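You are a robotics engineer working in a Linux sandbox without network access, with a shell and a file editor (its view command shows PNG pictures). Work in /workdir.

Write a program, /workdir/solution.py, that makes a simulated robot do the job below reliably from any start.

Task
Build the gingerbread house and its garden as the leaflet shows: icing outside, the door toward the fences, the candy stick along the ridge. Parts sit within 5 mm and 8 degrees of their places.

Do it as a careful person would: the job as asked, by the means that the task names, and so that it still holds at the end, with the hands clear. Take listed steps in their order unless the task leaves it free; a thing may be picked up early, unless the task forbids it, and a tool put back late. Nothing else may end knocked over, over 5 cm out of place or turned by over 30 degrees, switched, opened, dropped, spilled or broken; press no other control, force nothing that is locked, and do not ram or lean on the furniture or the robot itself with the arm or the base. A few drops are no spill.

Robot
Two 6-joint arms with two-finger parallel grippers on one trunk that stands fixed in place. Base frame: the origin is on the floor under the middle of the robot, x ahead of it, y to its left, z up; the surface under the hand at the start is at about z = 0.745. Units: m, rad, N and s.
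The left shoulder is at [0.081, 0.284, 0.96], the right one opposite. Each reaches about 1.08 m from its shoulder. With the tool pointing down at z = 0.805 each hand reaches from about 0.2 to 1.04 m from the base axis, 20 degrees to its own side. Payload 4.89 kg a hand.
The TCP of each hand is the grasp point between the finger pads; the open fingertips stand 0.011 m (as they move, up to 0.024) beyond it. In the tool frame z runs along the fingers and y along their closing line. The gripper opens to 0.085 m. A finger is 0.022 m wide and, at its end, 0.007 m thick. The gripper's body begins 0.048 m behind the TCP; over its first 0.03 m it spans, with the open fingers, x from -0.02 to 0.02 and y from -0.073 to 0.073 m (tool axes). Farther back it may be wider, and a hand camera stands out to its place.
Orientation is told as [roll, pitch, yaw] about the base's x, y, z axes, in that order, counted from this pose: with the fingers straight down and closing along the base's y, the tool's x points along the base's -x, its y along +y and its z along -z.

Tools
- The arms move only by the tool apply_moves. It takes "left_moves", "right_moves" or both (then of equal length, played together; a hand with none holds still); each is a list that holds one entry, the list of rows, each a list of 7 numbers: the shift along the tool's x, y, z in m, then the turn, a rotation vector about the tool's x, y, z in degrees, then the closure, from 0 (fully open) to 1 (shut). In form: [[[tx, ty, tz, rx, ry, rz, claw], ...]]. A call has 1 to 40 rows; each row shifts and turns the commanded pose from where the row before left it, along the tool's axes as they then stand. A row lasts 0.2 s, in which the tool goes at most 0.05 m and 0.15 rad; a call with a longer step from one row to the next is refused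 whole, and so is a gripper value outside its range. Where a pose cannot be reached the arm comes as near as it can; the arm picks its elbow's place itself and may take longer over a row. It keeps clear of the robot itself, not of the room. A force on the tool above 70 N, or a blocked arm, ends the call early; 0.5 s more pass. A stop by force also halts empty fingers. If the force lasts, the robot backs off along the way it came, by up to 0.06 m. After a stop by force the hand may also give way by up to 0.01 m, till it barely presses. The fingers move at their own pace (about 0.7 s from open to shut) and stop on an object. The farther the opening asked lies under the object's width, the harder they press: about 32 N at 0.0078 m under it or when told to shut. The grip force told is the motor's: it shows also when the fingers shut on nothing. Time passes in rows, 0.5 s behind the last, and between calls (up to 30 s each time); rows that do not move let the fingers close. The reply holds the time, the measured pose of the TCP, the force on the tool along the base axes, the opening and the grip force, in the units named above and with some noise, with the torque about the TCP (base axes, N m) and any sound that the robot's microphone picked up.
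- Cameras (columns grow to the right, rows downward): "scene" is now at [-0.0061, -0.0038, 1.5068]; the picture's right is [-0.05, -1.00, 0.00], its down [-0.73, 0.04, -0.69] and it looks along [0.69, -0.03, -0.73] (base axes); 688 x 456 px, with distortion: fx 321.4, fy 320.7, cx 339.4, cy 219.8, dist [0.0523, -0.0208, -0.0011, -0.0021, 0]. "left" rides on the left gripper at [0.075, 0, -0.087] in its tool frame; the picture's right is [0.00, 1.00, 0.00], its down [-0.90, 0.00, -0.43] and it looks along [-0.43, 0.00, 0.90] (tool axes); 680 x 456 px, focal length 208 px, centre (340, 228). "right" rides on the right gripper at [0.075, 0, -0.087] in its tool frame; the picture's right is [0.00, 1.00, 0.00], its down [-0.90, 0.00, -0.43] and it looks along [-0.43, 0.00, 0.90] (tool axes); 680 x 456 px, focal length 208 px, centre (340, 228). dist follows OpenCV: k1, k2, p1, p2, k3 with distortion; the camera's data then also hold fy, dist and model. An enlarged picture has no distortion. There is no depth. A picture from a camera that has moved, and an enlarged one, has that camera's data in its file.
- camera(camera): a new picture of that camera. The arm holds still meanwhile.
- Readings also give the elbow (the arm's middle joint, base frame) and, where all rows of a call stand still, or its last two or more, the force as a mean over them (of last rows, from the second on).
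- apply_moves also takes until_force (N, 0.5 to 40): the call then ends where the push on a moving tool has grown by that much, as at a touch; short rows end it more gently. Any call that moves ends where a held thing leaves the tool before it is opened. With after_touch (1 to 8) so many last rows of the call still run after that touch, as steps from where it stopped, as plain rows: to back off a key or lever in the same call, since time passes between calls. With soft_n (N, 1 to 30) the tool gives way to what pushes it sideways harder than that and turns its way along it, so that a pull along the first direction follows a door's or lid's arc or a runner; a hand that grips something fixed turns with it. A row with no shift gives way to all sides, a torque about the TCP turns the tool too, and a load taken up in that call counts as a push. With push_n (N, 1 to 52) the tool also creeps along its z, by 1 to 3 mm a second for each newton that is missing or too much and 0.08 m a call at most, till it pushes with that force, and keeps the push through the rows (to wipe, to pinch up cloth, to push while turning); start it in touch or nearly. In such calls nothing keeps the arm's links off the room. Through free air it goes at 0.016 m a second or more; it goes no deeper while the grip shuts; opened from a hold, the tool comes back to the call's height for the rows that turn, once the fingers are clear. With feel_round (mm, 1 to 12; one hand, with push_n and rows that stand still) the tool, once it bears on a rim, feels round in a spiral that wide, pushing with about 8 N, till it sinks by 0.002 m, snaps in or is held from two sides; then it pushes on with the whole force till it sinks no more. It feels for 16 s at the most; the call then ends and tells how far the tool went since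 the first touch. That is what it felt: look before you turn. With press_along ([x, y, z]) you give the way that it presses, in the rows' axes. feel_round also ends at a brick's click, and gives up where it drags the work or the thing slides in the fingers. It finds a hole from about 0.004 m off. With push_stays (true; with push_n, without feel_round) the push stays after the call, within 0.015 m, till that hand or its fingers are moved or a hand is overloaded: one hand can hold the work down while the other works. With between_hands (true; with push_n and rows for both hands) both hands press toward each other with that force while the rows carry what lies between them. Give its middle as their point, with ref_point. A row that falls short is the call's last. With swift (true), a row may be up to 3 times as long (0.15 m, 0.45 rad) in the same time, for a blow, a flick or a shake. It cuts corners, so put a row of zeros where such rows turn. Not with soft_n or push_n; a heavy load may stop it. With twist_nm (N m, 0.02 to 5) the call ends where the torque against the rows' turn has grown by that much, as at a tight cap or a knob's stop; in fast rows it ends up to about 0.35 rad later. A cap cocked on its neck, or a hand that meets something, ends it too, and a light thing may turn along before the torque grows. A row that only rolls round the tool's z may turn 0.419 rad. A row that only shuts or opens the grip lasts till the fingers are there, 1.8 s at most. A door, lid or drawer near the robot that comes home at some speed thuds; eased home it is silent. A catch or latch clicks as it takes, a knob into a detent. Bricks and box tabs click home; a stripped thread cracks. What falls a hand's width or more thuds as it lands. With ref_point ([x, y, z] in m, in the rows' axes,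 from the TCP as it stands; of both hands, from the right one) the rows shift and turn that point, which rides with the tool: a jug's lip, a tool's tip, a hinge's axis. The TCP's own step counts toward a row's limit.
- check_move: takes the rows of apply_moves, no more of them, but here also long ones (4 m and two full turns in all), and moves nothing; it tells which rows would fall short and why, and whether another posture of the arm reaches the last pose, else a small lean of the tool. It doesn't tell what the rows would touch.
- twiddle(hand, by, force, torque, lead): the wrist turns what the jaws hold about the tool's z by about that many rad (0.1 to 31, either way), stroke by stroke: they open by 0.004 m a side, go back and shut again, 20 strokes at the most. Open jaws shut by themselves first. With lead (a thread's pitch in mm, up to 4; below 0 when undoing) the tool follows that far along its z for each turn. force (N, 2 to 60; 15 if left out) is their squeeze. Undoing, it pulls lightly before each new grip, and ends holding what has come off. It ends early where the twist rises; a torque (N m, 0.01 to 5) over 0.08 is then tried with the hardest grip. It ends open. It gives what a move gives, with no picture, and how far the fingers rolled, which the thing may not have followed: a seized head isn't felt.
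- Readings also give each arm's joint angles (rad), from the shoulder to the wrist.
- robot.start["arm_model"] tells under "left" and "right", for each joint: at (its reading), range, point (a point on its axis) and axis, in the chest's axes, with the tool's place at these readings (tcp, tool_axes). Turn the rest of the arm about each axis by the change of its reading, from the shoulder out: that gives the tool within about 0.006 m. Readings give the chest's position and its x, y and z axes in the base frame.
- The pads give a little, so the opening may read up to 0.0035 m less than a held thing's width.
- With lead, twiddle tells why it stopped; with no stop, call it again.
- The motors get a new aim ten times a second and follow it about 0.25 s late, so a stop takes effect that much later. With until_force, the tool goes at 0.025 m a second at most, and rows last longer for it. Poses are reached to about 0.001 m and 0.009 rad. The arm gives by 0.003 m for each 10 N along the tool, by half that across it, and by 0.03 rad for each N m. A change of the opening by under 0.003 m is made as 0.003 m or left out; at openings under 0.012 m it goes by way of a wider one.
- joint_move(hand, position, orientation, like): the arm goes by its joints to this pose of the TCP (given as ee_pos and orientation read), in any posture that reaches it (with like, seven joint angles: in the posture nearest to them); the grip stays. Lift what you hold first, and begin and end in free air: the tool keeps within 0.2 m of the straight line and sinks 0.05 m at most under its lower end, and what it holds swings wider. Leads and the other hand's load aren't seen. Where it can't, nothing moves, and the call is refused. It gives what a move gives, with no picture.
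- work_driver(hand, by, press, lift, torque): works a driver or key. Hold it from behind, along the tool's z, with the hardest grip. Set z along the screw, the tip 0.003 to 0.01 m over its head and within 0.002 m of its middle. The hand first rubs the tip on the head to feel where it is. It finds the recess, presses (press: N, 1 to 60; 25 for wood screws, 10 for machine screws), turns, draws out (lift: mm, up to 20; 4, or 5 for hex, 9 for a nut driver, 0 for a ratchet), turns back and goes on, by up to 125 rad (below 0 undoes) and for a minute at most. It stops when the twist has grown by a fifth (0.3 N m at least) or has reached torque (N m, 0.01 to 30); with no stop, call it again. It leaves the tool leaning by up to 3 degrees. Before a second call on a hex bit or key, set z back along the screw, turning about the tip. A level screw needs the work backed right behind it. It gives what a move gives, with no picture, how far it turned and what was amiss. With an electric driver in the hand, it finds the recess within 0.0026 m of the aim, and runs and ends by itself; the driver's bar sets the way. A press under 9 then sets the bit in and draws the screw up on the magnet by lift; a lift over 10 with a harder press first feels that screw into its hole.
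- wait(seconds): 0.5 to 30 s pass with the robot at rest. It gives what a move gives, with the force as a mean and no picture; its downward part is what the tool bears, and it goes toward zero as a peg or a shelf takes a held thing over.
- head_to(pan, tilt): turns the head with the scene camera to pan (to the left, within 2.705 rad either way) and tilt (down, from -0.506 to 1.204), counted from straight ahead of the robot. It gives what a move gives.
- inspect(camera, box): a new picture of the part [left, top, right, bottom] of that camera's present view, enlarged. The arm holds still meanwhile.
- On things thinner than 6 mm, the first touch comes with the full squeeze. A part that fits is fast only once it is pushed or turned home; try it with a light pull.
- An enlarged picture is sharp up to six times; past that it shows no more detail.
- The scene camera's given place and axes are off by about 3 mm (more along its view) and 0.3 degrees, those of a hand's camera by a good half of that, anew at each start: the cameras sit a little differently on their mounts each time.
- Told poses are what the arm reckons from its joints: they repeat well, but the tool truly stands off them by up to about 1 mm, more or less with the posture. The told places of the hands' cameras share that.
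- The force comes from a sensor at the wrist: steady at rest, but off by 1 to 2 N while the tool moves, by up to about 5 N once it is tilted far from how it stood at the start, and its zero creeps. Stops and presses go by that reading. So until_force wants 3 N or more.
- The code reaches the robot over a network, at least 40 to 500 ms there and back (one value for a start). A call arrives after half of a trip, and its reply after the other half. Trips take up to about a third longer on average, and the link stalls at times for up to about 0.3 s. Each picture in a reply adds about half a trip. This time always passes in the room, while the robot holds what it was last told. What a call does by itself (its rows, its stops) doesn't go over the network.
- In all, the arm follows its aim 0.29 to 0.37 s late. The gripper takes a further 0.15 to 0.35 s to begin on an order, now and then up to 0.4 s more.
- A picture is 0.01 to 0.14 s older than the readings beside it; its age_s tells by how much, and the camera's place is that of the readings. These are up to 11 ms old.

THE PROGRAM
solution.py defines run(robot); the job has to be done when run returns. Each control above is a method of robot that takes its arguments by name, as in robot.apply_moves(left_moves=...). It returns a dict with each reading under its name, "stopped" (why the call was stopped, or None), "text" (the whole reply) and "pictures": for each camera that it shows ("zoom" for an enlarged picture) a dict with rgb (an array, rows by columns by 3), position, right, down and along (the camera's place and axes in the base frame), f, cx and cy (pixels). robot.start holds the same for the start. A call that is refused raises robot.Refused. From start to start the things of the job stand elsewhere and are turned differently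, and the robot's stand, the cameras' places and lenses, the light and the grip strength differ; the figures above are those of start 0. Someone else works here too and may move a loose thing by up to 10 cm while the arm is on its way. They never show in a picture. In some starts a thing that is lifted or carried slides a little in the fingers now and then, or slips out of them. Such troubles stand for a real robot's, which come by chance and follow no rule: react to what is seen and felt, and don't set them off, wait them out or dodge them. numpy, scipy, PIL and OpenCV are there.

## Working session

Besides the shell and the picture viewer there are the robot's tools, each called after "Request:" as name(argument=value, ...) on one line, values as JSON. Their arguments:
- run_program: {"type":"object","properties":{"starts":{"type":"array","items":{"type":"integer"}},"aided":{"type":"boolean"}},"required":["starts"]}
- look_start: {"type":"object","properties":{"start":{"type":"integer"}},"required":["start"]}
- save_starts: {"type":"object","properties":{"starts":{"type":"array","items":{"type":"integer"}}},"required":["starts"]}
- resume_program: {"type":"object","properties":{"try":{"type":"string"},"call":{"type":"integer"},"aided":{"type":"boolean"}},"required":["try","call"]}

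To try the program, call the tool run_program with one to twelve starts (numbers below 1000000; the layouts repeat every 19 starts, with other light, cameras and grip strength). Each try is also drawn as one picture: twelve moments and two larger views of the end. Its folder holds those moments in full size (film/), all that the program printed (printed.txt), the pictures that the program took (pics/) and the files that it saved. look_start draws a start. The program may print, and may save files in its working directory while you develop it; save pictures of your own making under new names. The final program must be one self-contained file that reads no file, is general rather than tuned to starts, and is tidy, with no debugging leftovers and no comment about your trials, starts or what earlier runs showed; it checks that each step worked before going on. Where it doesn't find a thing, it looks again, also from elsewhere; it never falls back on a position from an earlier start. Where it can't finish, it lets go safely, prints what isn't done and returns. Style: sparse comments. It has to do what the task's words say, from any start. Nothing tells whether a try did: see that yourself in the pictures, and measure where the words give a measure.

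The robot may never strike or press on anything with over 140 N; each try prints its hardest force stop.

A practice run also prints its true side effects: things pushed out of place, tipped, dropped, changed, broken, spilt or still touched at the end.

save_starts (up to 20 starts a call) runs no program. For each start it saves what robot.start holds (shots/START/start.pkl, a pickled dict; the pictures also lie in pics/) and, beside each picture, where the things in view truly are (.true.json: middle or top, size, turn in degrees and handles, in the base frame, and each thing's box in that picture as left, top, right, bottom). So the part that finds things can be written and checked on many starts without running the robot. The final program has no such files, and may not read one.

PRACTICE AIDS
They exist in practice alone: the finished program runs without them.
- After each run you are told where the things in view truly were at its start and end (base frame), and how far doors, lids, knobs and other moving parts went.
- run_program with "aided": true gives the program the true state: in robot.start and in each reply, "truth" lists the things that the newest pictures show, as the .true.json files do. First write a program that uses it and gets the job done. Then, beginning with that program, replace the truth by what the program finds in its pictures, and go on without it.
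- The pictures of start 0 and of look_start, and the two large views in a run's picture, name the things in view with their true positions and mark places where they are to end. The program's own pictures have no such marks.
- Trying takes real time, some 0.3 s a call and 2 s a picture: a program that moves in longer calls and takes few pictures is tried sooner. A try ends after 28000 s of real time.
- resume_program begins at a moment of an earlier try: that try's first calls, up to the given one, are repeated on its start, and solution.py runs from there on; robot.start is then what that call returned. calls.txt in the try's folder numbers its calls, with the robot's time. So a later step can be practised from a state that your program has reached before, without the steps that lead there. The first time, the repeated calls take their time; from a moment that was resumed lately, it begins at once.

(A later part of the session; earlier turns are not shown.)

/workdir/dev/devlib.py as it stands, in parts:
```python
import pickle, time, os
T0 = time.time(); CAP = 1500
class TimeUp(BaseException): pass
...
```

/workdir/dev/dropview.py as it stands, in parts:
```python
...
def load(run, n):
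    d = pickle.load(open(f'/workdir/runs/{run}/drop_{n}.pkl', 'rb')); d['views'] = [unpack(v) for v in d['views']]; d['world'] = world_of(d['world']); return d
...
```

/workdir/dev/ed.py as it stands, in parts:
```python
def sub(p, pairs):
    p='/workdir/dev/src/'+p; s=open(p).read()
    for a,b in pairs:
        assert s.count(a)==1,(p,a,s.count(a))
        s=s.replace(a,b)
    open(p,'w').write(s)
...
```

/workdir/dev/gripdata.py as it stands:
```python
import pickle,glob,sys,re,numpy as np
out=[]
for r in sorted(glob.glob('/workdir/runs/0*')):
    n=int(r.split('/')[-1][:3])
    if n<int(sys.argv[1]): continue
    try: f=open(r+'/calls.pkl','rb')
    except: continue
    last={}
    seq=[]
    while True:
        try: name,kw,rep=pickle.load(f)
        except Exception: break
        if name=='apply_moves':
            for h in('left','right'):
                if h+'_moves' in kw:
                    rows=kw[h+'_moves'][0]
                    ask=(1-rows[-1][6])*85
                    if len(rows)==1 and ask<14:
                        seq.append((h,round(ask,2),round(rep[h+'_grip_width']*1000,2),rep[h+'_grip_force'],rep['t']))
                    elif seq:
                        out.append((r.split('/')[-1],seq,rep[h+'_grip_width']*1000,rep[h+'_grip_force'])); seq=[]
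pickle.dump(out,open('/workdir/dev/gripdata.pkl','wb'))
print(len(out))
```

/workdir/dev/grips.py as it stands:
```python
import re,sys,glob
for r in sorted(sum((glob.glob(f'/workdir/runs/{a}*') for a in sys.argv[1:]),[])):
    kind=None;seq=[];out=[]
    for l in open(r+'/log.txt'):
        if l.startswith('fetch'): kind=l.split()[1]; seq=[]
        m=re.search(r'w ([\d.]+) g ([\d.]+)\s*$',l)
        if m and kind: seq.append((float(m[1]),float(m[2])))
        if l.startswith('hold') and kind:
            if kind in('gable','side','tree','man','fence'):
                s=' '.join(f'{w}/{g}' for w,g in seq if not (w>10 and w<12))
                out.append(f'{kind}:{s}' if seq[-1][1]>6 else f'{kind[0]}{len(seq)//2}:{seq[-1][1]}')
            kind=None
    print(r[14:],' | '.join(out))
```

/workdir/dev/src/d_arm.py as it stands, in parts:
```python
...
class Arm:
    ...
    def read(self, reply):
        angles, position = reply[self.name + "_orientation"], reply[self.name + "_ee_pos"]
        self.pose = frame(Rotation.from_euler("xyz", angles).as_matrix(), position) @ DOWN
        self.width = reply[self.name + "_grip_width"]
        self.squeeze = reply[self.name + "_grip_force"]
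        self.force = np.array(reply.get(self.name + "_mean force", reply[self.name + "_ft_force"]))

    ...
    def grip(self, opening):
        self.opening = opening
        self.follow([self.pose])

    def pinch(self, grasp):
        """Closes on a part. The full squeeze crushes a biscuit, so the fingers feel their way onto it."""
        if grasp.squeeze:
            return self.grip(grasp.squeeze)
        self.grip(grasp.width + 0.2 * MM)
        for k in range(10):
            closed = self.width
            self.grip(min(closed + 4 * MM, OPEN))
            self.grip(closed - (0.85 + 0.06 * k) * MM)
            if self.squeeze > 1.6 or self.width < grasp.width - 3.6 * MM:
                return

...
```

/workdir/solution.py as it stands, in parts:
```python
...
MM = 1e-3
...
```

```bash
cd /workdir; python3 - <<'E'
exec(open('/workdir/dev/ed.py').read())
sub('d_arm.py',[("""            self.grip(closed - (0.85 + 0.06 * k) * MM)
            if self.squeeze > 1.6 or self.width < grasp.width - 3.6 * MM:
""","""            most = np.interp((closed - grasp.width) / MM, (-0.3, 0.2, 0.6, 1), (0.78, 0.97, 0.97, 1.4))
            self.grip(closed - min(0.85 + 0.06 * k, most) * MM)
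            if self.squeeze > min(1.6, 2 - 0.12 * k) or self.width < grasp.width - 3.6 * MM:
""")])
E
cat dev/ed.py; sed -i 's/CAP = 1500/CAP = 4800/' dev/devlib.py; sh dev/mk.sh; grep -n "most = np" solution.py; nproc
```

```text
def sub(p, pairs):
    p='/workdir/dev/src/'+p; s=open(p).read()
    for a,b in pairs:
        assert s.count(a)==1,(p,a,s.count(a))
        s=s.replace(a,b)
    open(p,'w').write(s)
def between(p,a,b,new):
    p='/workdir/dev/src/'+p; s=open(p).read(); assert s.count(a)==1,(a,s.count(a)); i=s.index(a); j=s.index(b,i+1) if b else len(s)
    open(p,'w').write(s[:i]+new+s[j:])
840:            most = np.interp((closed - grasp.width) / MM, (-0.3, 0.2, 0.6, 1), (0.78, 0.97, 0.97, 1.4))
2
```

Request:
run_program(starts=[111,112,113,114,115,116,117,118])

```text
start 111: the program ran to its end; ended at 1094 s after 654 calls; force stops 0; side effects: none; picture: runs/029_start111/film.png
truly, at the start (base frame, m): slotted house base middle [0.694, -0.019, 0.753], turned -90.0 degrees; door gable middle [0.757, 0.375, 0.802], turned -91.0 degrees; window gable middle [0.822, 0.373, 0.802], turned -91.0 degrees; gingerbread side middle [0.692, 0.376, 0.778], turned -91.0 degrees; gingerbread side middle [0.627, 0.378, 0.778], turned -91.0 degrees; gingerbread tree middle [0.819, 0.238, 0.79], turned -91.0 degrees; gingerbread tree middle [0.754, 0.24, 0.79], turned -91.0 degrees; red lollipop middle [0.749, 0.155, 0.756], turned 78.0 degrees; red lollipop middle [0.607, 0.211, 0.762], turned -156.0 degrees; gingerbread man middle [0.689, 0.241, 0.784], turned -91.0 degrees; gingerbread fence middle [0.624, -0.237, 0.769], turned -91.0 degrees; gingerbread fence middle [0.622, -0.342, 0.769], turned -91.0 degrees; gingerbread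 roof middle [0.759, -0.221, 0.761], turned -91.0 degrees; gingerbread roof middle [0.758, -0.326, 0.761], turned -91.0 degrees; candy stick middle [0.756, -0.402, 0.765], turned -91.0 degrees; roof board middle [0.713, -0.298, 0.755], turned -91.0 degrees
truly, at the end (base frame, m): slotted house base middle [0.694, -0.019, 0.753], turned -90.0 degrees; door gable middle [0.681, -0.019, 0.8], turned -90.0 degrees; window gable middle [0.776, -0.018, 0.8], turned 90.0 degrees; gingerbread side middle [0.728, -0.06, 0.776], turned 0.0 degrees; gingerbread side middle [0.728, 0.023, 0.776], turned -180.0 degrees; gingerbread tree middle [0.729, 0.077, 0.788], turned -90.0 degrees; gingerbread tree middle [0.729, -0.114, 0.788], turned -90.0 degrees; red lollipop middle [0.644, -0.124, 0.778], turned 161.0 degrees; red lollipop middle [0.644, 0.087, 0.778], turned 12.0 degrees; gingerbread man middle [0.644, -0.061, 0.782], turned -90.0 degrees; gingerbread fence middle [0.607, 0.044, 0.767], turned -90.0 degrees; gingerbread fence middle [0.607, -0.081, 0.767], turned -90.0 degrees; gingerbread roof middle [0.73, 0.016, 0.833], turned -90.0 degrees; gingerbread roof middle [0.729, -0.053, 0.833], turned -90.0 degrees; candy stick middle [0.729, -0.018, 0.858], turned -90.0 degrees; roof board middle [0.712, -0.298, 0.755], turned -91.0 degrees
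Looking again: a roof is not where it was.
Looking again: there is no room for the fingers.

start 112: the program ran to its end; ended at 1004 s after 561 calls; force stops 0; side effects: none; picture: runs/029_start112/film.png
truly, at the start (base frame, m): slotted house base middle [0.725, -0.05, 0.753], turned -90.0 degrees; door gable middle [0.755, 0.33, 0.802], turned -92.0 degrees; window gable middle [0.82, 0.328, 0.802], turned -92.0 degrees; gingerbread side middle [0.69, 0.332, 0.778], turned -92.0 degrees; gingerbread side middle [0.625, 0.334, 0.778], turned -92.0 degrees; gingerbread tree middle [0.815, 0.193, 0.79], turned -92.0 degrees; gingerbread tree middle [0.75, 0.195, 0.79], turned -92.0 degrees; red lollipop middle [0.721, 0.184, 0.762], turned -2.0 degrees; red lollipop middle [0.608, 0.114, 0.756], turned -89.0 degrees; gingerbread man middle [0.685, 0.197, 0.784], turned -92.0 degrees; gingerbread fence middle [0.589, -0.306, 0.769], turned -87.0 degrees; gingerbread fence middle [0.595, -0.411, 0.769], turned -87.0 degrees; gingerbread roof middle [0.723, -0.28, 0.761], turned -87.0 degrees; gingerbread roof middle [0.729, -0.385, 0.761], turned -87.0 degrees; candy stick middle [0.733, -0.461, 0.765], turned -87.0 degrees; gable board middle [0.718, 0.281, 0.753], turned -92.0 degrees
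truly, at the end (base frame, m): slotted house base middle [0.725, -0.05, 0.753], turned -90.0 degrees; door gable middle [0.712, -0.05, 0.8], turned -90.0 degrees; window gable middle [0.807, -0.05, 0.8], turned 90.0 degrees; gingerbread side middle [0.76, -0.008, 0.776], turned -180.0 degrees; gingerbread side middle [0.76, -0.092, 0.776], turned 0.0 degrees; gingerbread tree middle [0.76, 0.046, 0.788], turned -90.0 degrees; gingerbread tree middle [0.76, -0.146, 0.788], turned -90.0 degrees; red lollipop middle [0.675, 0.055, 0.778], turned 71.0 degrees; red lollipop middle [0.675, -0.155, 0.778], turned 173.0 degrees; gingerbread man middle [0.675, -0.092, 0.782], turned 90.0 degrees; gingerbread fence middle [0.638, -0.112, 0.767], turned -90.0 degrees; gingerbread fence middle [0.638, 0.012, 0.767], turned -90.0 degrees; gingerbread roof middle [0.762, -0.015, 0.833], turned -90.0 degrees; gingerbread roof middle [0.761, -0.084, 0.833], turned 90.0 degrees; candy stick middle [0.759, -0.05, 0.858], turned -90.0 degrees; roof board middle [0.682, -0.36, 0.755], turned -87.0 degrees

start 113: the program ran to its end; ended at 928 s after 562 calls; force stops 0; side effects: none; picture: runs/029_start113/film.png
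truly, at the start (base frame, m): slotted house base middle [0.687, -0.016, 0.753], turned -89.0 degrees; door gable middle [0.677, 0.355, 0.802], turned -87.0 degrees; window gable middle [0.742, 0.358, 0.802], turned -87.0 degrees; gingerbread side middle [0.612, 0.351, 0.778], turned -87.0 degrees; gingerbread side middle [0.548, 0.347, 0.778], turned -87.0 degrees; gingerbread tree middle [0.75, 0.224, 0.79], turned -87.0 degrees; gingerbread tree middle [0.685, 0.22, 0.79], turned -87.0 degrees; red lollipop middle [0.501, 0.246, 0.756], turned 150.0 degrees; red lollipop middle [0.593, 0.174, 0.758], turned 7.0 degrees; gingerbread man middle [0.62, 0.216, 0.784], turned -87.0 degrees; gingerbread fence middle [0.525, -0.256, 0.769], turned -84.0 degrees; gingerbread fence middle [0.535, -0.36, 0.769], turned -84.0 degrees; gingerbread roof middle [0.657, -0.225, 0.761], turned -84.0 degrees; gingerbread roof middle [0.644, -0.332, 0.761], turned -88.0 degrees; candy stick middle [0.675, -0.405, 0.765], turned -84.0 degrees; roof board middle [0.62, -0.307, 0.755], turned -84.0 degrees
truly, at the end (base frame, m): slotted house base middle [0.687, -0.016, 0.753], turned -89.0 degrees; door gable middle [0.674, -0.016, 0.8], turned -88.0 degrees; window gable middle [0.769, -0.013, 0.8], turned 92.0 degrees; gingerbread side middle [0.723, -0.056, 0.776], turned 2.0 degrees; gingerbread side middle [0.721, 0.027, 0.776], turned -179.0 degrees; gingerbread tree middle [0.724, -0.11, 0.788], turned -88.0 degrees; gingerbread tree middle [0.72, 0.082, 0.788], turned -88.0 degrees; red lollipop middle [0.64, -0.122, 0.778], turned -150.0 degrees; red lollipop middle [0.634, 0.088, 0.778], turned 41.0 degrees; gingerbread man middle [0.638, -0.059, 0.782], turned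 -88.0 degrees; gingerbread fence middle [0.599, 0.044, 0.767], turned -88.0 degrees; gingerbread fence middle [0.601, -0.08, 0.767], turned -89.0 degrees; gingerbread roof middle [0.725, -0.049, 0.833], turned -89.0 degrees; gingerbread roof middle [0.722, 0.02, 0.833], turned 91.0 degrees; candy stick middle [0.722, -0.015, 0.858], turned 91.0 degrees; roof board middle [0.62, -0.307, 0.755], turned -84.0 degrees

start 114: the program ran to its end; ended at 1129 s after 703 calls; force stops 0; side effects: none; picture: runs/029_start114/film.png
truly, at the start (base frame, m): slotted house base middle [0.751, -0.052, 0.753], turned -98.0 degrees; door gable middle [0.745, 0.311, 0.802], turned -94.0 degrees; window gable middle [0.81, 0.306, 0.802], turned -94.0 degrees; gingerbread side middle [0.68, 0.316, 0.778], turned -94.0 degrees; gingerbread side middle [0.615, 0.321, 0.778], turned -94.0 degrees; gingerbread tree middle [0.799, 0.171, 0.79], turned -94.0 degrees; gingerbread tree middle [0.734, 0.176, 0.79], turned -94.0 degrees; red lollipop middle [0.702, 0.221, 0.762], turned 159.0 degrees; red lollipop middle [0.58, 0.143, 0.762], turned -174.0 degrees; gingerbread man middle [0.669, 0.181, 0.784], turned -94.0 degrees; gingerbread fence middle [0.574, -0.288, 0.769], turned -90.0 degrees; gingerbread fence middle [0.573, -0.393, 0.769], turned -90.0 degrees; gingerbread roof middle [0.709, -0.271, 0.761], turned -90.0 degrees; gingerbread roof middle [0.708, -0.376, 0.761], turned -90.0 degrees; candy stick middle [0.707, -0.452, 0.765], turned -90.0 degrees; gable board middle [0.706, 0.264, 0.753], turned -94.0 degrees
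truly, at the end (base frame, m): slotted house base middle [0.751, -0.052, 0.753], turned -98.0 degrees; door gable middle [0.738, -0.05, 0.8], turned -98.0 degrees; window gable middle [0.833, -0.063, 0.8], turned 82.0 degrees; gingerbread side middle [0.78, -0.097, 0.776], turned -7.0 degrees; gingerbread side middle [0.792, -0.015, 0.776], turned 173.0 degrees; gingerbread tree middle [0.798, 0.038, 0.788], turned -97.0 degrees; gingerbread tree middle [0.773, -0.151, 0.788], turned -97.0 degrees; red lollipop middle [0.687, -0.149, 0.778], turned 132.0 degrees; red lollipop middle [0.715, 0.059, 0.778], turned 123.0 degrees; gingerbread man middle [0.696, -0.086, 0.782], turned 83.0 degrees; gingerbread fence middle [0.673, 0.021, 0.767], turned -97.0 degrees; gingerbread fence middle [0.656, -0.102, 0.767], turned -97.0 degrees; gingerbread roof middle [0.791, -0.022, 0.833], turned 82.0 degrees; gingerbread roof middle [0.783, -0.09, 0.833], turned -98.0 degrees; candy stick middle [0.786, -0.056, 0.858], turned -98.0 degrees; roof board middle [0.663, -0.348, 0.755], turned -90.0 degrees
Looking again: the part did not go into its slot.

start 115: the program ran to its end; ended at 1148 s after 617 calls; force stops 0; side effects: none; picture: runs/029_start115/film.png
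truly, at the start (base frame, m): slotted house base middle [0.701, -0.058, 0.753], turned -93.0 degrees; door gable middle [0.685, 0.295, 0.802], turned -90.0 degrees; window gable middle [0.75, 0.295, 0.802], turned -90.0 degrees; gingerbread side middle [0.62, 0.295, 0.778], turned -90.0 degrees; gingerbread side middle [0.555, 0.295, 0.778], turned -90.0 degrees; gingerbread tree middle [0.75, 0.16, 0.79], turned -90.0 degrees; gingerbread tree middle [0.685, 0.16, 0.79], turned -90.0 degrees; red lollipop middle [0.53, -0.013, 0.756], turned 61.0 degrees; red lollipop middle [0.629, 0.106, 0.756], turned -83.0 degrees; gingerbread man middle [0.62, 0.16, 0.784], turned -90.0 degrees; gingerbread fence middle [0.524, -0.289, 0.769], turned -90.0 degrees; gingerbread fence middle [0.524, -0.394, 0.769], turned -90.0 degrees; gingerbread roof middle [0.659, -0.271, 0.761], turned -90.0 degrees; gingerbread roof middle [0.659, -0.376, 0.761], turned -90.0 degrees; candy stick middle [0.659, -0.452, 0.765], turned -90.0 degrees; gable board middle [0.65, 0.245, 0.753], turned -90.0 degrees
truly, at the end (base frame, m): slotted house base middle [0.701, -0.058, 0.753], turned -93.0 degrees; door gable middle [0.688, -0.057, 0.8], turned -93.0 degrees; window gable middle [0.783, -0.061, 0.8], turned 87.0 degrees; gingerbread side middle [0.734, -0.101, 0.776], turned -3.0 degrees; gingerbread side middle [0.738, -0.018, 0.776], turned 177.0 degrees; gingerbread tree middle [0.732, -0.155, 0.788], turned -93.0 degrees; gingerbread tree middle [0.74, 0.036, 0.788], turned -93.0 degrees; red lollipop middle [0.645, -0.162, 0.778], turned -137.0 degrees; red lollipop middle [0.654, 0.048, 0.778], turned 146.0 degrees; gingerbread man middle [0.649, -0.097, 0.782], turned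 88.0 degrees; gingerbread fence middle [0.611, -0.116, 0.767], turned -93.0 degrees; gingerbread fence middle [0.617, 0.008, 0.767], turned -93.0 degrees; gingerbread roof middle [0.739, -0.025, 0.833], turned -93.0 degrees; gingerbread roof middle [0.735, -0.093, 0.833], turned -93.0 degrees; candy stick middle [0.737, -0.059, 0.858], turned -93.0 degrees; roof board middle [0.613, -0.349, 0.755], turned -90.0 degrees
Looking again: a roof is not where it was.

start 116: the program ran to its end; ended at 866 s after 518 calls; force stops 0; side effects: none; picture: runs/029_start116/film.png
truly, at the start (base frame, m): slotted house base middle [0.733, -0.051, 0.753], turned -90.0 degrees; door gable middle [0.685, 0.295, 0.802], turned -90.0 degrees; window gable middle [0.75, 0.295, 0.802], turned -90.0 degrees; gingerbread side middle [0.62, 0.295, 0.778], turned -90.0 degrees; gingerbread side middle [0.555, 0.295, 0.778], turned -90.0 degrees; gingerbread tree middle [0.75, 0.16, 0.79], turned -90.0 degrees; gingerbread tree middle [0.685, 0.16, 0.79], turned -90.0 degrees; red lollipop middle [0.555, 0.205, 0.78], turned -90.0 degrees; red lollipop middle [0.706, 0.086, 0.756], turned -59.0 degrees; gingerbread man middle [0.62, 0.16, 0.784], turned -90.0 degrees; gingerbread fence middle [0.6, -0.286, 0.769], turned -97.0 degrees; gingerbread fence middle [0.587, -0.39, 0.769], turned -97.0 degrees; gingerbread roof middle [0.736, -0.285, 0.761], turned -97.0 degrees; gingerbread roof middle [0.723, -0.389, 0.761], turned -97.0 degrees; candy stick middle [0.714, -0.464, 0.765], turned -97.0 degrees; roof board middle [0.682, -0.357, 0.755], turned -97.0 degrees
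truly, at the end (base frame, m): slotted house base middle [0.733, -0.051, 0.753], turned -90.0 degrees; door gable middle [0.72, -0.052, 0.8], turned -90.0 degrees; window gable middle [0.816, -0.051, 0.8], turned 90.0 degrees; gingerbread side middle [0.768, -0.093, 0.776], turned -1.0 degrees; gingerbread side middle [0.769, -0.01, 0.776], turned 180.0 degrees; gingerbread tree middle [0.768, 0.045, 0.788], turned -90.0 degrees; gingerbread tree middle [0.768, -0.147, 0.788], turned -90.0 degrees; red lollipop middle [0.684, -0.156, 0.778], turned -165.0 degrees; red lollipop middle [0.706, 0.086, 0.756], turned -59.0 degrees; gingerbread man middle [0.683, -0.093, 0.782], turned 90.0 degrees; gingerbread fence middle [0.6, -0.286, 0.769], turned -97.0 degrees; gingerbread fence middle [0.587, -0.389, 0.769], turned -97.0 degrees; gingerbread roof middle [0.77, -0.086, 0.833], turned -90.0 degrees; gingerbread roof middle [0.771, -0.017, 0.833], turned 90.0 degrees; candy stick middle [0.769, -0.051, 0.858], turned -90.0 degrees; roof board middle [0.682, -0.357, 0.755], turned -97.0 degrees
Looking again: there is no free way for the arm.
Looking again: no part was found that can be moved on.
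Looking again: no part was found that can be moved on.
Looking again: no part was found that can be moved on.
Looking again: no part was found that can be moved on.
Not done: lollipop, fence, fence

start 117: the program ran to its end; ended at 924 s after 584 calls; force stops 0; side effects: none; picture: runs/029_start117/film.png
truly, at the start (base frame, m): slotted house base middle [0.742, -0.105, 0.753], turned 93.0 degrees; door gable middle [0.735, 0.245, 0.802], turned -90.0 degrees; window gable middle [0.8, 0.245, 0.802], turned -90.0 degrees; gingerbread side middle [0.67, 0.245, 0.778], turned -90.0 degrees; gingerbread side middle [0.605, 0.245, 0.778], turned -90.0 degrees; gingerbread tree middle [0.8, 0.11, 0.79], turned -90.0 degrees; gingerbread tree middle [0.735, 0.11, 0.79], turned -90.0 degrees; red lollipop middle [0.605, 0.155, 0.78], turned -90.0 degrees; red lollipop middle [0.578, -0.002, 0.756], turned 68.0 degrees; gingerbread man middle [0.67, 0.11, 0.784], turned -90.0 degrees; gingerbread fence middle [0.588, -0.358, 0.769], turned -84.0 degrees; gingerbread fence middle [0.599, -0.463, 0.769], turned -84.0 degrees; gingerbread roof middle [0.72, -0.326, 0.761], turned -84.0 degrees; gingerbread roof middle [0.731, -0.43, 0.761], turned -84.0 degrees; candy stick middle [0.74, -0.506, 0.765], turned -84.0 degrees; gable board middle [0.7, 0.195, 0.753], turned -90.0 degrees
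truly, at the end (base frame, m): slotted house base middle [0.742, -0.105, 0.753], turned 93.0 degrees; door gable middle [0.755, -0.104, 0.8], turned 93.0 degrees; window gable middle [0.659, -0.11, 0.8], turned -87.0 degrees; gingerbread side middle [0.709, -0.148, 0.776], turned 3.0 degrees; gingerbread side middle [0.705, -0.066, 0.776], turned -177.0 degrees; gingerbread tree middle [0.713, -0.202, 0.788], turned 94.0 degrees; gingerbread tree middle [0.701, -0.011, 0.788], turned 93.0 degrees; red lollipop middle [0.785, 0.003, 0.778], turned 18.0 degrees; red lollipop middle [0.798, -0.208, 0.778], turned 115.0 degrees; gingerbread man middle [0.789, -0.06, 0.782], turned -86.0 degrees; gingerbread fence middle [0.825, -0.038, 0.767], turned 94.0 degrees; gingerbread fence middle [0.832, -0.162, 0.767], turned 93.0 degrees; gingerbread roof middle [0.708, -0.141, 0.833], turned 93.0 degrees; gingerbread roof middle [0.705, -0.073, 0.833], turned -87.0 degrees; candy stick middle [0.706, -0.107, 0.858], turned 93.0 degrees; roof board middle [0.684, -0.408, 0.755], turned -84.0 degrees

start 118: the program ran to its end; ended at 1313 s after 703 calls; force stops 0; side effects: none; picture: runs/029_start118/film.png
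truly, at the start (base frame, m): slotted house base middle [0.591, -0.052, 0.753], turned 89.0 degrees; door gable middle [0.688, 0.314, 0.802], turned -88.0 degrees; window gable middle [0.753, 0.316, 0.802], turned -88.0 degrees; gingerbread side middle [0.623, 0.312, 0.778], turned -88.0 degrees; gingerbread side middle [0.558, 0.31, 0.778], turned -88.0 degrees; gingerbread tree middle [0.758, 0.181, 0.79], turned -88.0 degrees; gingerbread tree middle [0.693, 0.179, 0.79], turned -88.0 degrees; red lollipop middle [0.58, 0.195, 0.763], turned 39.0 degrees; red lollipop middle [0.604, 0.112, 0.756], turned 95.0 degrees; gingerbread man middle [0.628, 0.177, 0.784], turned -88.0 degrees; gingerbread fence middle [0.56, -0.295, 0.769], turned -88.0 degrees; gingerbread fence middle [0.563, -0.4, 0.769], turned -88.0 degrees; gingerbread roof middle [0.695, -0.274, 0.761], turned -88.0 degrees; gingerbread roof middle [0.697, -0.378, 0.761], turned -88.0 degrees; candy stick middle [0.699, -0.454, 0.765], turned -88.0 degrees; gable board middle [0.655, 0.263, 0.753], turned -88.0 degrees
truly, at the end (base frame, m): slotted house base middle [0.591, -0.052, 0.753], turned 89.0 degrees; door gable middle [0.604, -0.052, 0.8], turned 88.0 degrees; window gable middle [0.509, -0.05, 0.8], turned -92.0 degrees; gingerbread side middle [0.555, -0.093, 0.776], turned -1.0 degrees; gingerbread side middle [0.557, -0.01, 0.776], turned 178.0 degrees; gingerbread tree middle [0.554, -0.148, 0.788], turned 89.0 degrees; gingerbread tree middle [0.559, 0.045, 0.788], turned 89.0 degrees; red lollipop middle [0.638, -0.158, 0.778], turned -69.0 degrees; red lollipop middle [0.644, 0.053, 0.778], turned 147.0 degrees; gingerbread man middle [0.642, -0.012, 0.782], turned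 89.0 degrees; gingerbread fence middle [0.68, 0.008, 0.767], turned 89.0 degrees; gingerbread fence middle [0.677, -0.117, 0.767], turned 88.0 degrees; gingerbread roof middle [0.556, -0.017, 0.833], turned -92.0 degrees; gingerbread roof middle [0.554, -0.085, 0.833], turned 88.0 degrees; candy stick middle [0.557, -0.051, 0.858], turned -92.0 degrees; roof board middle [0.651, -0.353, 0.755], turned -88.0 degrees
Looking again: the part did not go into its slot.
```

```bash
cd /workdir; ls runs/029_start116 | grep -v '^s[0-9]\|^w[0-9]' ; python3 dev/grips.py 029; for r in runs/029*; do tail -1 $r/log.txt; done; grep -n 'PLAN\|TROUBLE\|SURVEY\|study\|rethink\|^fetch\|placed' runs/029_start116/log.txt | tail -30 | cut -c1-260
```

```text
calls.pkl
calls.txt
film
film.png
log.txt
pics
printed.txt
solution.py
029_start111 g1:2.6 | gable:7.7/0.0 7.0/0.1 6.4/19.4 | s3:2.7 | side:7.7/0.2 7.0/0.6 6.4/19.2 | t4:2.4 | t4:2.1 | man:7.7/0.0 7.0/0.0 6.7/19.7 | f5:2.5 | f2:2.5
029_start112 g2:2.4 | g3:1.9 | s4:2.2 | s5:2.5 | t3:1.9 | t3:1.8 | m4:1.7 | f1:1.7 | f4:1.9
029_start113 g6:2.4 | gable:7.3/0.1 6.6/0.0 6.3/20.8 | s4:1.9 | side:7.7/0.0 7.3/0.1 6.6/1.0 5.9/20.3 | t3:2.2 | tree:7.7/0.0 7.7/0.0 7.7/0.0 6.6/0.0 6.6/21.5 | man:8.0/0.0 7.7/0.1 7.7/0.1 7.3/0.0 6.6/0.2 6.6/20.6 | fence:7.3/0.0 6.6/0.7 6.3/20.6 | f2:2.4
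029_start114 g2:3.5 | g2:3.3 | s2:2.2 | s3:3.0 | t3:3.0 | t3:2.8 | m2:1.9 | f3:2.1 | f3:1.7
029_start115 g2:2.0 | g5:2.1 | s3:1.8 | s4:1.9 | tree:7.6/0.3 7.6/0.5 7.6/0.9 7.6/0.4 7.2/1.0 6.8/15.2 | t1:1.8 | m4:1.7 | f4:2.2 | f3:2.6
029_start116 g3:3.2 | g2:3.5 | s2:3.0 | s2:2.5 | t1:2.1 | t2:3.0 | m2:1.8 | t1:3.2 | t2:2.1
029_start117 g1:2.1 | g4:2.5 | s3:1.8 | s3:2.0 | t3:1.8 | t4:1.7 | m3:1.8 | f5:2.1 | f3:2.5
029_start118 g1:2.7 | g2:2.1 | s3:2.4 | s2:2.3 | t2:1.9 | t5:2.5 | m3:3.1 | f2:2.3 | f4:3.1
END real 2120 cpu 163
END real 1741 cpu 106
END real 1636 cpu 97
END real 2021 cpu 141
END real 1920 cpu 104
END real 1775 cpu 136
END real 1833 cpu 105
END real 2450 cpu 148
547:PLAN tree right 0.0 [0. 0. 70.25 0. 180. 0. ] 0.024 0.016 to FINAL [96. 35. -2. 0. 0. 0.] lean [0, 0]
552:fetch tree [686.07 158.64 750.94 -0.06 -0.04 -89.63] 0.78 0.92 300
557:fetch tree [686.02 158.85 751.03 -0.01 -0.08 -89.55] 0.81 0.92 286
587:placed tree [-0.03 0.05 -0.22 0.02 0.08 0.31] 0.72 0.85
588:PLAN tree left 0.0 [0. 0. 70.25 0. 180. 0. ] 0.024 0.016 to FINAL [-96. 35. -2. 0. 0. 0.] lean [0, 0]
594:fetch tree [750.88 158.59 750.96 0.02 -0.08 -89.76] 0.74 0.82 284
599:fetch tree [750.84 158.53 750.74 0.08 -0.12 -89.81] 0.78 0.82 279
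631:placed tree [0.32 0.26 -0.36 0.08 0. 0.09] 0.87 0.75
635:study lollipop [706.59 84.78 755.93] [0.97 0.24 -0.05] 0.91 0.83 278 [0.56 0.11 0.14 0.19 1.85 0. ]
636:PLAN man left 3.4 [-3.69 0. 68.77 0. 165. 0. ] 0.024 0.011 to FINAL [42. -50. -2. 0. 0. 180.] lean [15, 15]
641:fetch man [620.87 158.83 751.41 0.14 0.04 -89.75] 0.79 0.86 287
646:fetch man [620.72 158.72 751.3 0.16 0.02 -89.82] 0.77 0.86 288
684:placed man [-0.21 0.19 -0.29 0.01 -0.07 -0.1 ] 0.78 0.9
685:PLAN lollipop left 1.5 [0. 0. 62.11 0. 180. 0. ] 0.034 0.03 to FINAL [105. -50. -2. 0. 0. -75.] lean [1, 0]
689:fetch lollipop [555.88 203.23 751. 0.01 -0.05 -89.69] 0.77 0.77 146
693:fetch lollipop [555.88 203.63 751.31 0.29 -0.13 -89.7 ] 0.82 0.79 143
722:placed lollipop [-0.32 -0.36 0.11 -0.08 -0.03 0.02] 0.9 0.81
723:PLAN tree left 0.0 [0. 0. 70.25 0. 180. 0. ] 0.024 0.016 to rest [-50. -95. 0. 0. 0. 0.] lean [0, 0]
728:fetch tree [769.31 43.54 748.81 0.18 -0.06 -89.66] 0.81 0.75 219
733:fetch tree [769.38 43.36 748.75 0.14 -0.06 -89.7 ] 0.89 0.74 215
763:placed tree [0.95 -0.04 -0.36 0.11 0.08 -0.23] 0.68 0.89
764:PLAN tree left 0.0 [0. 0. 70.25 0. 180. 0. ] 0.024 0.016 to FINAL [-96. 35. -2. 0. 0. 0.] lean [0, 0]
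769:fetch tree [555.64 293. 750.99 0.13 0.12 -89.9 ] 0.73 0.89 306
774:fetch tree [555.73 292.83 750.79 0.25 0.02 -89.94] 0.69 0.88 298
806:placed tree [0.19 -0.11 -0.16 -0.04 -0.03 0.07] 0.86 0.75
807:TROUBLE no part was found that can be moved on
844:SURVEY missing {} placed 11
845:TROUBLE no part was found that can be moved on
881:SURVEY missing {} placed 11
882:TROUBLE no part was found that can be moved on
```

```bash
cd /workdir; python3 dev/gripdata.py 26; python3 - <<'E'
import pickle
D=pickle.load(open('/workdir/dev/gripdata.pkl','rb'))
for r,seq,w,g in D:
    if r[:3] in('029',) and any(s[1]<7.1 for s in seq) and len(seq)>1:
        print(r[9:],' '.join(f'{a}>{w_}/{f}' if a<9 else f'({w_})' for h,a,w_,f,t in seq),seq[0][0][0],'| %.1f/%.1f'%(w,g))
n=0
for r,seq,w,g in D:
    if r[:3] in('027',) and any(s[1]<7.1 for s in seq) and len(seq)>1 and (r[-3:]!='103' or n<12):
        n+=r[-3:]=='103'
        print(r[9:],' '.join(f'{a}>{w_}/{f}' if a<9 else f'({w_})' for h,a,w_,f,t in seq),seq[0][0][0],'| %.1f/%.1f'%(w,g))
E
```

```text
342
111 7.2>7.0/1.0 (10.9) 6.15>6.7/2.6 l | 6.7/2.3
111 7.2>7.7/0.0 (11.5) 6.85>7.0/0.1 (11.2) 6.11>6.4/19.4 l | 6.4/19.0
111 7.2>8.0/0.0 (12.2) 7.15>8.0/0.1 (12.2) 7.09>7.0/1.5 (10.9) 6.11>6.7/2.7 l | 6.7/2.4
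111 7.2>7.7/0.2 (11.5) 6.85>7.0/0.6 (11.2) 6.11>6.4/19.2 l | 6.4/19.3
111 7.2>8.0/0.0 (12.2) 7.15>8.0/0.1 (12.2) 7.09>8.0/0.0 (12.2) 7.03>8.0/0.0 (12.2) 6.97>7.0/2.4 l | 6.7/1.6
111 7.2>7.7/0.0 (11.5) 6.85>7.7/0.1 (11.5) 6.79>7.0/0.0 (11.2) 6.11>6.7/0.8 (10.9) 5.92>6.7/2.1 l | 6.7/2.6
111 7.2>7.7/0.0 (11.5) 6.85>7.0/0.0 (11.2) 6.11>6.7/19.7 l | 6.7/19.9
111 7.2>7.7/0.4 (11.5) 6.85>7.7/0.8 (11.5) 6.79>7.7/0.5 (11.2) 6.73>7.0/0.7 (11.2) 6.11>6.7/1.6 (10.9) 5.92>6.7/2.5 l | 6.7/2.6
111 7.2>8.0/0.1 (12.2) 7.15>6.7/1.6 (10.9) 5.92>6.7/2.5 r | 6.7/2.2
112 7.2>7.2/0.6 (10.8) 6.35>6.8/1.4 (10.8) 5.98>6.8/2.4 l | 6.8/1.7
112 7.2>7.6/0.1 (11.6) 6.75>7.2/0.0 (11.2) 6.29>6.8/0.8 (10.8) 5.98>6.8/1.9 l | 6.8/2.0
112 7.2>7.6/0.1 (11.6) 6.75>7.2/0.0 (11.2) 6.29>6.8/0.7 (10.8) 5.98>6.8/1.3 (10.8) 5.98>6.8/2.2 l | 6.8/2.5
112 7.2>7.6/0.1 (11.6) 6.75>7.6/0.3 (11.2) 6.69>7.2/0.8 (11.2) 6.23>7.2/0.7 (10.8) 6.23>6.8/1.4 (10.8) 5.98>6.8/2.5 l | 6.8/2.5
112 7.2>7.2/0.1 (11.2) 6.35>7.2/0.4 (11.2) 6.29>6.8/1.2 (10.8) 5.98>6.8/1.9 l | 6.8/2.1
112 7.2>7.6/0.1 (11.6) 6.75>7.6/0.0 (11.6) 6.69>7.2/0.0 (11.2) 6.23>6.8/1.8 l | 6.8/1.6
112 7.2>7.6/0.0 (11.6) 6.75>7.6/0.1 (11.6) 6.69>7.2/0.1 (11.2) 6.23>6.8/1.4 (10.8) 5.98>6.8/1.7 l | 6.8/2.2
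112 7.2>6.8/0.8 (10.8) 5.98>6.8/1.7 r | 6.8/1.6
112 7.2>7.6/0.1 (11.6) 6.75>7.2/0.2 (11.2) 6.29>7.2/0.7 (11.2) 6.23>6.8/1.6 (10.8) 5.98>6.8/1.9 r | 6.8/1.6
113 7.2>8.0/0.1 (11.9) 7.15>7.7/0.0 (11.9) 6.79>7.7/0.1 (11.5) 6.73>7.7/0.0 (11.5) 6.67>7.3/0.0 (11.2) 6.33>6.6/1.4 (10.9) 5.82>6.6/2.4 l | 6.6/2.5
113 7.2>7.3/0.1 (11.5) 6.45>6.6/0.0 (10.9) 5.82>6.3/20.8 l | 6.3/21.0
113 7.2>8.0/0.0 (11.9) 7.15>8.0/0.1 (11.9) 7.09>8.0/0.1 (11.9) 7.03>8.0/0.0 (11.9) 6.97>6.6/1.9 l | 6.6/1.6
113 7.2>7.7/0.0 (11.5) 6.85>7.3/0.1 (11.2) 6.39>6.6/1.0 (10.9) 5.82>5.9/20.3 l | 5.9/20.1
113 7.2>8.0/0.0 (11.9) 7.15>8.0/0.1 (11.9) 7.09>8.0/0.1 (11.9) 7.03>6.6/2.2 l | 6.6/1.5
113 7.2>7.7/0.0 (11.5) 6.85>7.7/0.0 (11.5) 6.79>7.7/0.0 (11.5) 6.73>6.6/0.0 (10.9) 5.82>6.6/21.5 l | 6.6/21.7
113 7.2>8.0/0.0 (11.9) 7.15>7.7/0.1 (11.5) 6.79>7.7/0.1 (11.5) 6.73>7.3/0.0 (11.2) 6.33>6.6/0.2 (10.9) 5.82>6.6/20.6 l | 6.3/20.6
113 7.2>7.3/0.0 (11.2) 6.45>6.6/0.7 (10.9) 5.82>6.3/20.6 l | 6.3/20.9
113 7.2>8.0/0.1 (11.9) 7.15>6.6/1.6 (10.9) 5.82>6.6/2.4 r | 6.6/2.1
114 7.2>7.2/0.1 (11.2) 6.35>6.7/1.2 (10.9) 5.92>6.7/3.5 l | 6.7/3.5
114 7.2>7.2/0.1 (11.2) 6.35>6.7/0.7 (10.9) 5.92>6.7/3.3 l | 6.7/2.8
114 7.2>7.2/0.0 (11.2) 6.35>7.2/0.3 (10.9) 6.29>6.7/2.2 l | 6.7/2.3
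114 7.2>7.7/0.1 (11.5) 6.85>7.2/0.1 (11.2) 6.29>6.7/0.6 (10.9) 5.92>6.7/3.0 l | 6.7/2.6
114 7.2>7.7/0.0 (11.5) 6.85>7.2/0.0 (11.2) 6.29>6.7/1.3 (10.9) 5.92>6.7/3.0 l | 6.7/3.4
114 7.2>7.7/0.0 (11.5) 6.85>7.2/0.0 (11.2) 6.29>6.7/1.2 (10.9) 5.92>6.7/2.8 l | 6.7/2.4
114 7.2>7.7/0.1 (11.5) 6.85>7.2/0.1 (11.2) 6.29>6.7/1.9 l | 6.7/1.1
114 7.2>7.7/0.2 (11.5) 6.85>7.7/0.9 (11.2) 6.79>7.2/1.1 (11.2) 6.23>6.7/2.1 l | 6.7/1.4
114 7.2>7.7/0.0 (11.5) 6.85>7.7/0.1 (11.5) 6.79>7.2/0.0 (11.2) 6.23>6.7/1.7 r | 6.7/1.6
115 7.2>7.2/0.1 (11.2) 6.35>6.8/0.8 (10.8) 5.98>6.8/2.0 l | 6.8/1.7
115 7.2>7.6/0.1 (11.6) 6.75>7.2/0.1 (11.2) 6.29>6.8/0.5 (10.8) 5.98>6.8/1.6 (10.8) 5.98>6.8/1.6 (10.8) 5.98>6.8/2.1 l | 6.8/1.8
115 7.2>7.6/0.1 (11.6) 6.75>7.2/0.5 (11.2) 6.29>6.8/1.1 (10.8) 5.98>6.8/1.8 l | 6.8/2.4
115 7.2>7.6/0.0 (11.6) 6.75>7.2/0.1 (11.2) 6.29>7.2/0.9 (11.2) 6.23>7.2/1.6 (10.8) 6.23>6.8/1.9 l | 6.8/2.0
115 7.2>7.6/0.3 (11.6) 6.75>7.6/0.5 (11.6) 6.69>7.6/0.9 (11.6) 6.63>7.6/0.4 (11.2) 6.63>7.2/1.0 (11.2) 6.23>6.8/15.2 l | 6.8/15.8
115 7.2>7.2/1.7 (10.8) 6.35>6.8/1.8 l | 6.8/2.5
115 7.2>7.6/0.1 (11.6) 6.75>7.6/0.1 (11.6) 6.69>7.2/0.0 (11.2) 6.23>7.2/1.5 (10.8) 6.23>6.8/1.7 l | 6.8/2.0
115 7.2>8.0/0.2 (12.0) 7.15>8.0/0.1 (12.0) 7.09>8.0/0.0 (12.0) 7.03>7.6/0.0 (11.6) 6.63>6.8/2.2 r | 6.8/2.4
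115 7.2>8.0/0.1 (12.0) 7.15>7.2/1.0 (11.2) 6.29>6.8/1.1 (10.8) 5.98>6.8/2.6 l | 6.8/1.9
116 7.2>7.7/0.0 (11.5) 6.85>7.1/0.1 (11.2) 6.19>6.8/1.4 (10.9) 5.98>6.8/3.2 l | 6.8/3.1
116 7.2>7.1/0.2 (11.2) 6.25>6.8/1.5 (10.9) 5.98>6.8/3.5 l | 6.8/3.4
116 7.2>7.1/0.0 (11.2) 6.25>6.8/0.6 (10.9) 5.98>6.8/3.0 l | 6.8/3.0
116 7.2>7.1/0.0 (11.2) 6.25>6.8/1.0 (10.9) 5.98>6.8/2.5 l | 6.8/2.4
116 7.2>7.1/0.1 (11.2) 6.25>6.8/0.4 (10.9) 5.98>6.8/3.0 l | 6.8/3.3
116 7.2>7.7/0.1 (11.5) 6.85>7.1/0.1 (11.2) 6.19>6.8/1.8 l | 6.8/1.7
116 7.2>6.8/2.2 (10.9) 5.98>6.8/3.2 l | 6.8/2.8
116 7.2>7.7/0.1 (11.5) 6.85>7.1/0.1 (11.2) 6.19>6.8/2.1 l | 6.8/1.6
117 7.2>6.9/0.0 (11.2) 6.05>6.9/2.1 l | 6.9/1.5
117 7.2>7.6/0.1 (11.6) 6.75>7.6/0.0 (11.6) 6.69>7.1/0.2 (11.2) 6.17>6.9/1.2 (10.8) 6.04>6.9/2.5 l | 6.9/2.1
117 7.2>7.6/0.2 (11.6) 6.75>7.1/0.4 (11.2) 6.19>6.9/0.8 (10.8) 6.04>6.9/1.8 l | 6.9/1.3
117 7.2>7.6/0.1 (11.6) 6.75>7.1/0.1 (11.2) 6.19>6.9/0.7 (10.8) 6.04>6.9/2.0 l | 6.9/1.2
117 7.2>7.6/0.0 (11.6) 6.75>7.1/0.1 (11.2) 6.19>6.9/1.1 (10.8) 6.04>6.9/1.8 l | 6.9/1.6
117 7.2>7.6/0.0 (11.6) 6.75>7.6/0.2 (11.6) 6.69>7.1/0.1 (11.2) 6.17>6.9/0.5 (10.8) 6.04>6.9/1.7 l | 6.9/1.7
117 7.2>7.6/0.1 (11.6) 6.75>7.6/0.0 (11.6) 6.69>7.1/0.0 (11.2) 6.17>6.9/1.8 l | 6.9/1.4
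117 7.2>7.6/0.0 (11.6) 6.75>7.6/0.0 (11.6) 6.69>7.1/0.0 (11.2) 6.17>6.9/0.5 (10.8) 6.04>6.9/1.5 (10.8) 6.04>6.9/2.1 r | 6.9/2.6
117 7.2>7.6/0.1 (11.6) 6.75>6.9/0.0 (10.8) 6.04>6.9/1.1 (10.8) 6.04>6.9/2.5 r | 6.9/2.0
118 7.2>7.1/1.1 (10.8) 6.25>6.9/2.7 l | 6.9/1.7
118 7.2>7.6/0.0 (11.5) 6.75>7.1/0.0 (11.3) 6.19>6.9/2.1 l | 6.9/1.3
118 7.2>7.6/0.0 (11.5) 6.75>7.1/0.0 (11.3) 6.19>7.1/1.0 (10.8) 6.17>6.9/2.4 l | 6.9/2.0
118 7.2>7.6/0.3 (11.3) 6.75>7.1/0.8 (11.3) 6.19>6.9/2.3 l | 6.9/1.7
118 7.2>7.6/0.1 (11.5) 6.75>7.1/0.2 (11.3) 6.19>6.9/1.9 l | 6.9/1.5
118 7.2>8.0/0.1 (12.0) 7.15>8.0/0.0 (11.5) 7.09>7.6/0.1 (11.5) 6.63>7.6/0.1 (11.3) 6.63>6.9/0.3 (10.8) 6.04>6.9/2.5 l | 6.9/2.5
118 7.2>7.6/0.0 (11.5) 6.75>7.1/0.0 (11.3) 6.19>7.1/1.3 (10.8) 6.17>6.9/3.1 l | 6.9/2.7
118 7.2>8.0/0.1 (12.0) 7.15>8.0/0.0 (12.0) 7.09>6.9/2.3 r | 6.9/1.9
118 7.2>7.6/0.4 (11.5) 6.75>7.6/0.3 (11.3) 6.69>7.1/0.7 (11.3) 6.17>6.9/1.4 (10.8) 6.04>6.9/3.1 l | 6.9/3.0
101 7.5>7.9/0.0 (12.0) 7.2>7.9/0.1 (12.0) 7.2>7.9/0.0 (12.0) 7.2>7.9/0.0 (12.0) 7.2>7.6/0.1 (12.0) 6.9>7.6/0.2 (11.5) 6.9>7.6/0.1 (11.5) 6.9>7.2/0.1 l | 24.0/0.1
101 7.5>8.4/0.0 (12.4) 7.7>6.7/0.6 (10.8) 6.0>6.7/1.7 l | 6.7/1.3
101 7.5>7.2/0.0 (11.2) 6.5>6.7/0.3 (10.8) 6.0>6.7/1.9 l | 6.7/2.0
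101 7.5>7.6/0.0 (11.5) 6.9>7.2/0.6 (11.2) 6.5>7.2/1.5 (10.8) 6.5>6.7/2.8 l | 6.7/2.5
101 7.5>7.6/0.0 (11.5) 6.9>7.6/0.7 (11.5) 6.9>7.6/0.6 (11.5) 6.9>7.6/1.1 (11.5) 6.9>7.6/1.3 (11.5) 6.9>7.6/0.7 (11.5) 6.9>7.6/1.6 (11.2) 6.9>7.6/1.5 l | 7.6/1.1
101 7.5>7.9/0.2 (12.0) 7.2>7.6/0.1 (11.5) 6.9>7.6/0.2 (11.5) 6.9>7.6/0.9 (11.5) 6.9>7.6/0.4 (11.2) 6.9>7.6/0.8 (11.2) 6.9>7.6/1.5 (11.2) 6.9>7.6/1.4 l | 7.6/1.7
101 7.5>7.6/0.0 (11.5) 6.9>7.6/1.1 (11.5) 6.9>7.6/0.7 (11.2) 6.9>7.6/1.2 (11.2) 6.9>7.6/1.7 l | 7.2/0.9
101 7.5>7.6/0.0 (11.5) 6.9>7.6/0.1 (11.5) 6.9>7.6/1.0 (11.2) 6.9>7.6/1.4 (11.2) 6.9>7.6/1.4 (11.2) 6.9>7.6/1.4 (11.2) 6.9>7.6/2.3 l | 7.2/2.1
101 7.5>7.6/0.0 (11.5) 6.9>7.6/1.2 (11.2) 6.9>7.6/1.5 (11.2) 6.9>7.6/1.7 l | 7.6/1.2
101 7.5>7.6/0.2 (11.5) 6.9>7.6/0.4 (11.5) 6.9>7.6/1.0 (11.5) 6.9>7.6/1.1 (11.5) 6.9>7.6/1.3 (11.5) 6.9>7.6/1.3 (11.5) 6.9>7.6/1.2 (11.5) 6.9>7.6/1.3 l | 7.6/0.8
101 7.5>8.4/0.1 (12.4) 7.7>8.9/0.0 (12.7) 8.2>7.6/0.3 (11.5) 6.9>7.6/0.7 (11.5) 6.9>7.6/1.2 (11.2) 6.9>7.6/1.6 (11.2) 6.9>7.6/1.6 (11.2) 6.9>7.6/1.5 l | 7.6/1.8
101 7.5>7.6/0.0 (11.5) 6.9>7.6/0.9 (11.5) 6.9>7.6/0.7 (11.5) 6.9>7.6/1.0 (11.5) 6.9>7.6/0.6 (11.5) 6.9>7.6/1.0 (11.5) 6.9>7.6/0.4 (11.5) 6.9>7.6/0.9 l | 7.6/0.7
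102 7.5>7.3/0.2 (11.2) 6.6>6.6/1.6 (10.9) 5.9>6.6/3.4 l | 6.6/3.4
102 7.5>7.3/0.1 (11.2) 6.6>6.6/1.2 (10.9) 5.9>6.6/3.7 l | 6.6/3.8
102 7.5>7.3/0.0 (11.2) 6.6>6.6/1.5 (10.9) 5.9>6.6/3.4 l | 6.6/3.9
102 7.5>7.3/0.0 (11.2) 6.6>6.6/1.3 (10.9) 5.9>6.6/3.5 l | 6.6/3.6
103 7.5>7.3/0.2 (11.2) 6.6>6.8/1.5 (10.9) 6.1>6.8/3.7 l | 6.8/3.7
103 7.5>7.5/1.0 (11.2) 6.8>7.5/1.7 l | 7.5/1.9
103 7.5>7.5/0.1 (11.7) 6.8>7.5/0.1 (11.7) 6.8>7.5/0.1 (11.7) 6.8>6.8/0.1 (10.9) 6.1>6.8/2.5 l | 6.8/2.0
103 7.5>6.8/0.6 (10.9) 6.1>6.8/2.5 l | 6.8/2.9
103 7.5>7.5/0.1 (11.7) 6.8>7.3/0.1 (11.2) 6.6>7.3/1.3 (10.9) 6.6>6.8/2.8 l | 6.8/2.9
103 7.5>7.5/0.2 (11.7) 6.8>7.3/0.2 (11.2) 6.6>6.8/2.1 l | 6.8/2.0
103 7.5>7.5/0.1 (11.7) 6.8>7.5/0.0 (11.7) 6.8>7.3/0.2 (10.9) 6.6>6.8/2.9 l | 6.8/3.2
103 7.5>7.5/0.0 (11.7) 6.8>7.3/0.0 (11.2) 6.6>6.8/0.5 (10.9) 6.1>6.8/3.7 l | 6.8/3.3
103 7.5>7.5/0.0 (11.7) 6.8>7.3/0.1 (11.2) 6.6>6.8/1.8 l | 6.8/1.5
103 7.5>7.5/0.1 (11.7) 6.8>7.5/0.1 (11.7) 6.8>7.3/0.1 (11.2) 6.6>6.8/1.9 l | 6.8/1.7
103 7.5>7.5/0.1 (11.7) 6.8>7.5/0.0 (11.7) 6.8>7.3/0.1 (11.2) 6.6>6.8/0.8 (10.9) 6.1>6.8/3.9 l | 6.8/3.4
103 7.5>7.5/0.0 (11.7) 6.8>7.3/0.1 (11.2) 6.6>6.8/1.7 l | 6.8/1.2
104 7.5>7.3/0.1 (11.1) 6.6>7.3/0.6 (10.8) 6.6>6.7/2.4 l | 6.7/2.7
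104 7.5>7.3/0.0 (11.1) 6.6>6.7/0.8 (10.8) 6.0>6.7/2.3 l | 6.7/2.1
104 7.5>7.6/0.0 (11.6) 6.9>7.6/1.1 (11.1) 6.9>7.6/2.2 l | 7.6/2.0
104 7.5>7.6/2.5 (11.1) 6.9>7.6/2.1 l | 7.6/3.0
104 7.5>7.6/2.2 (11.1) 6.9>7.6/2.3 l | 7.6/2.3
```

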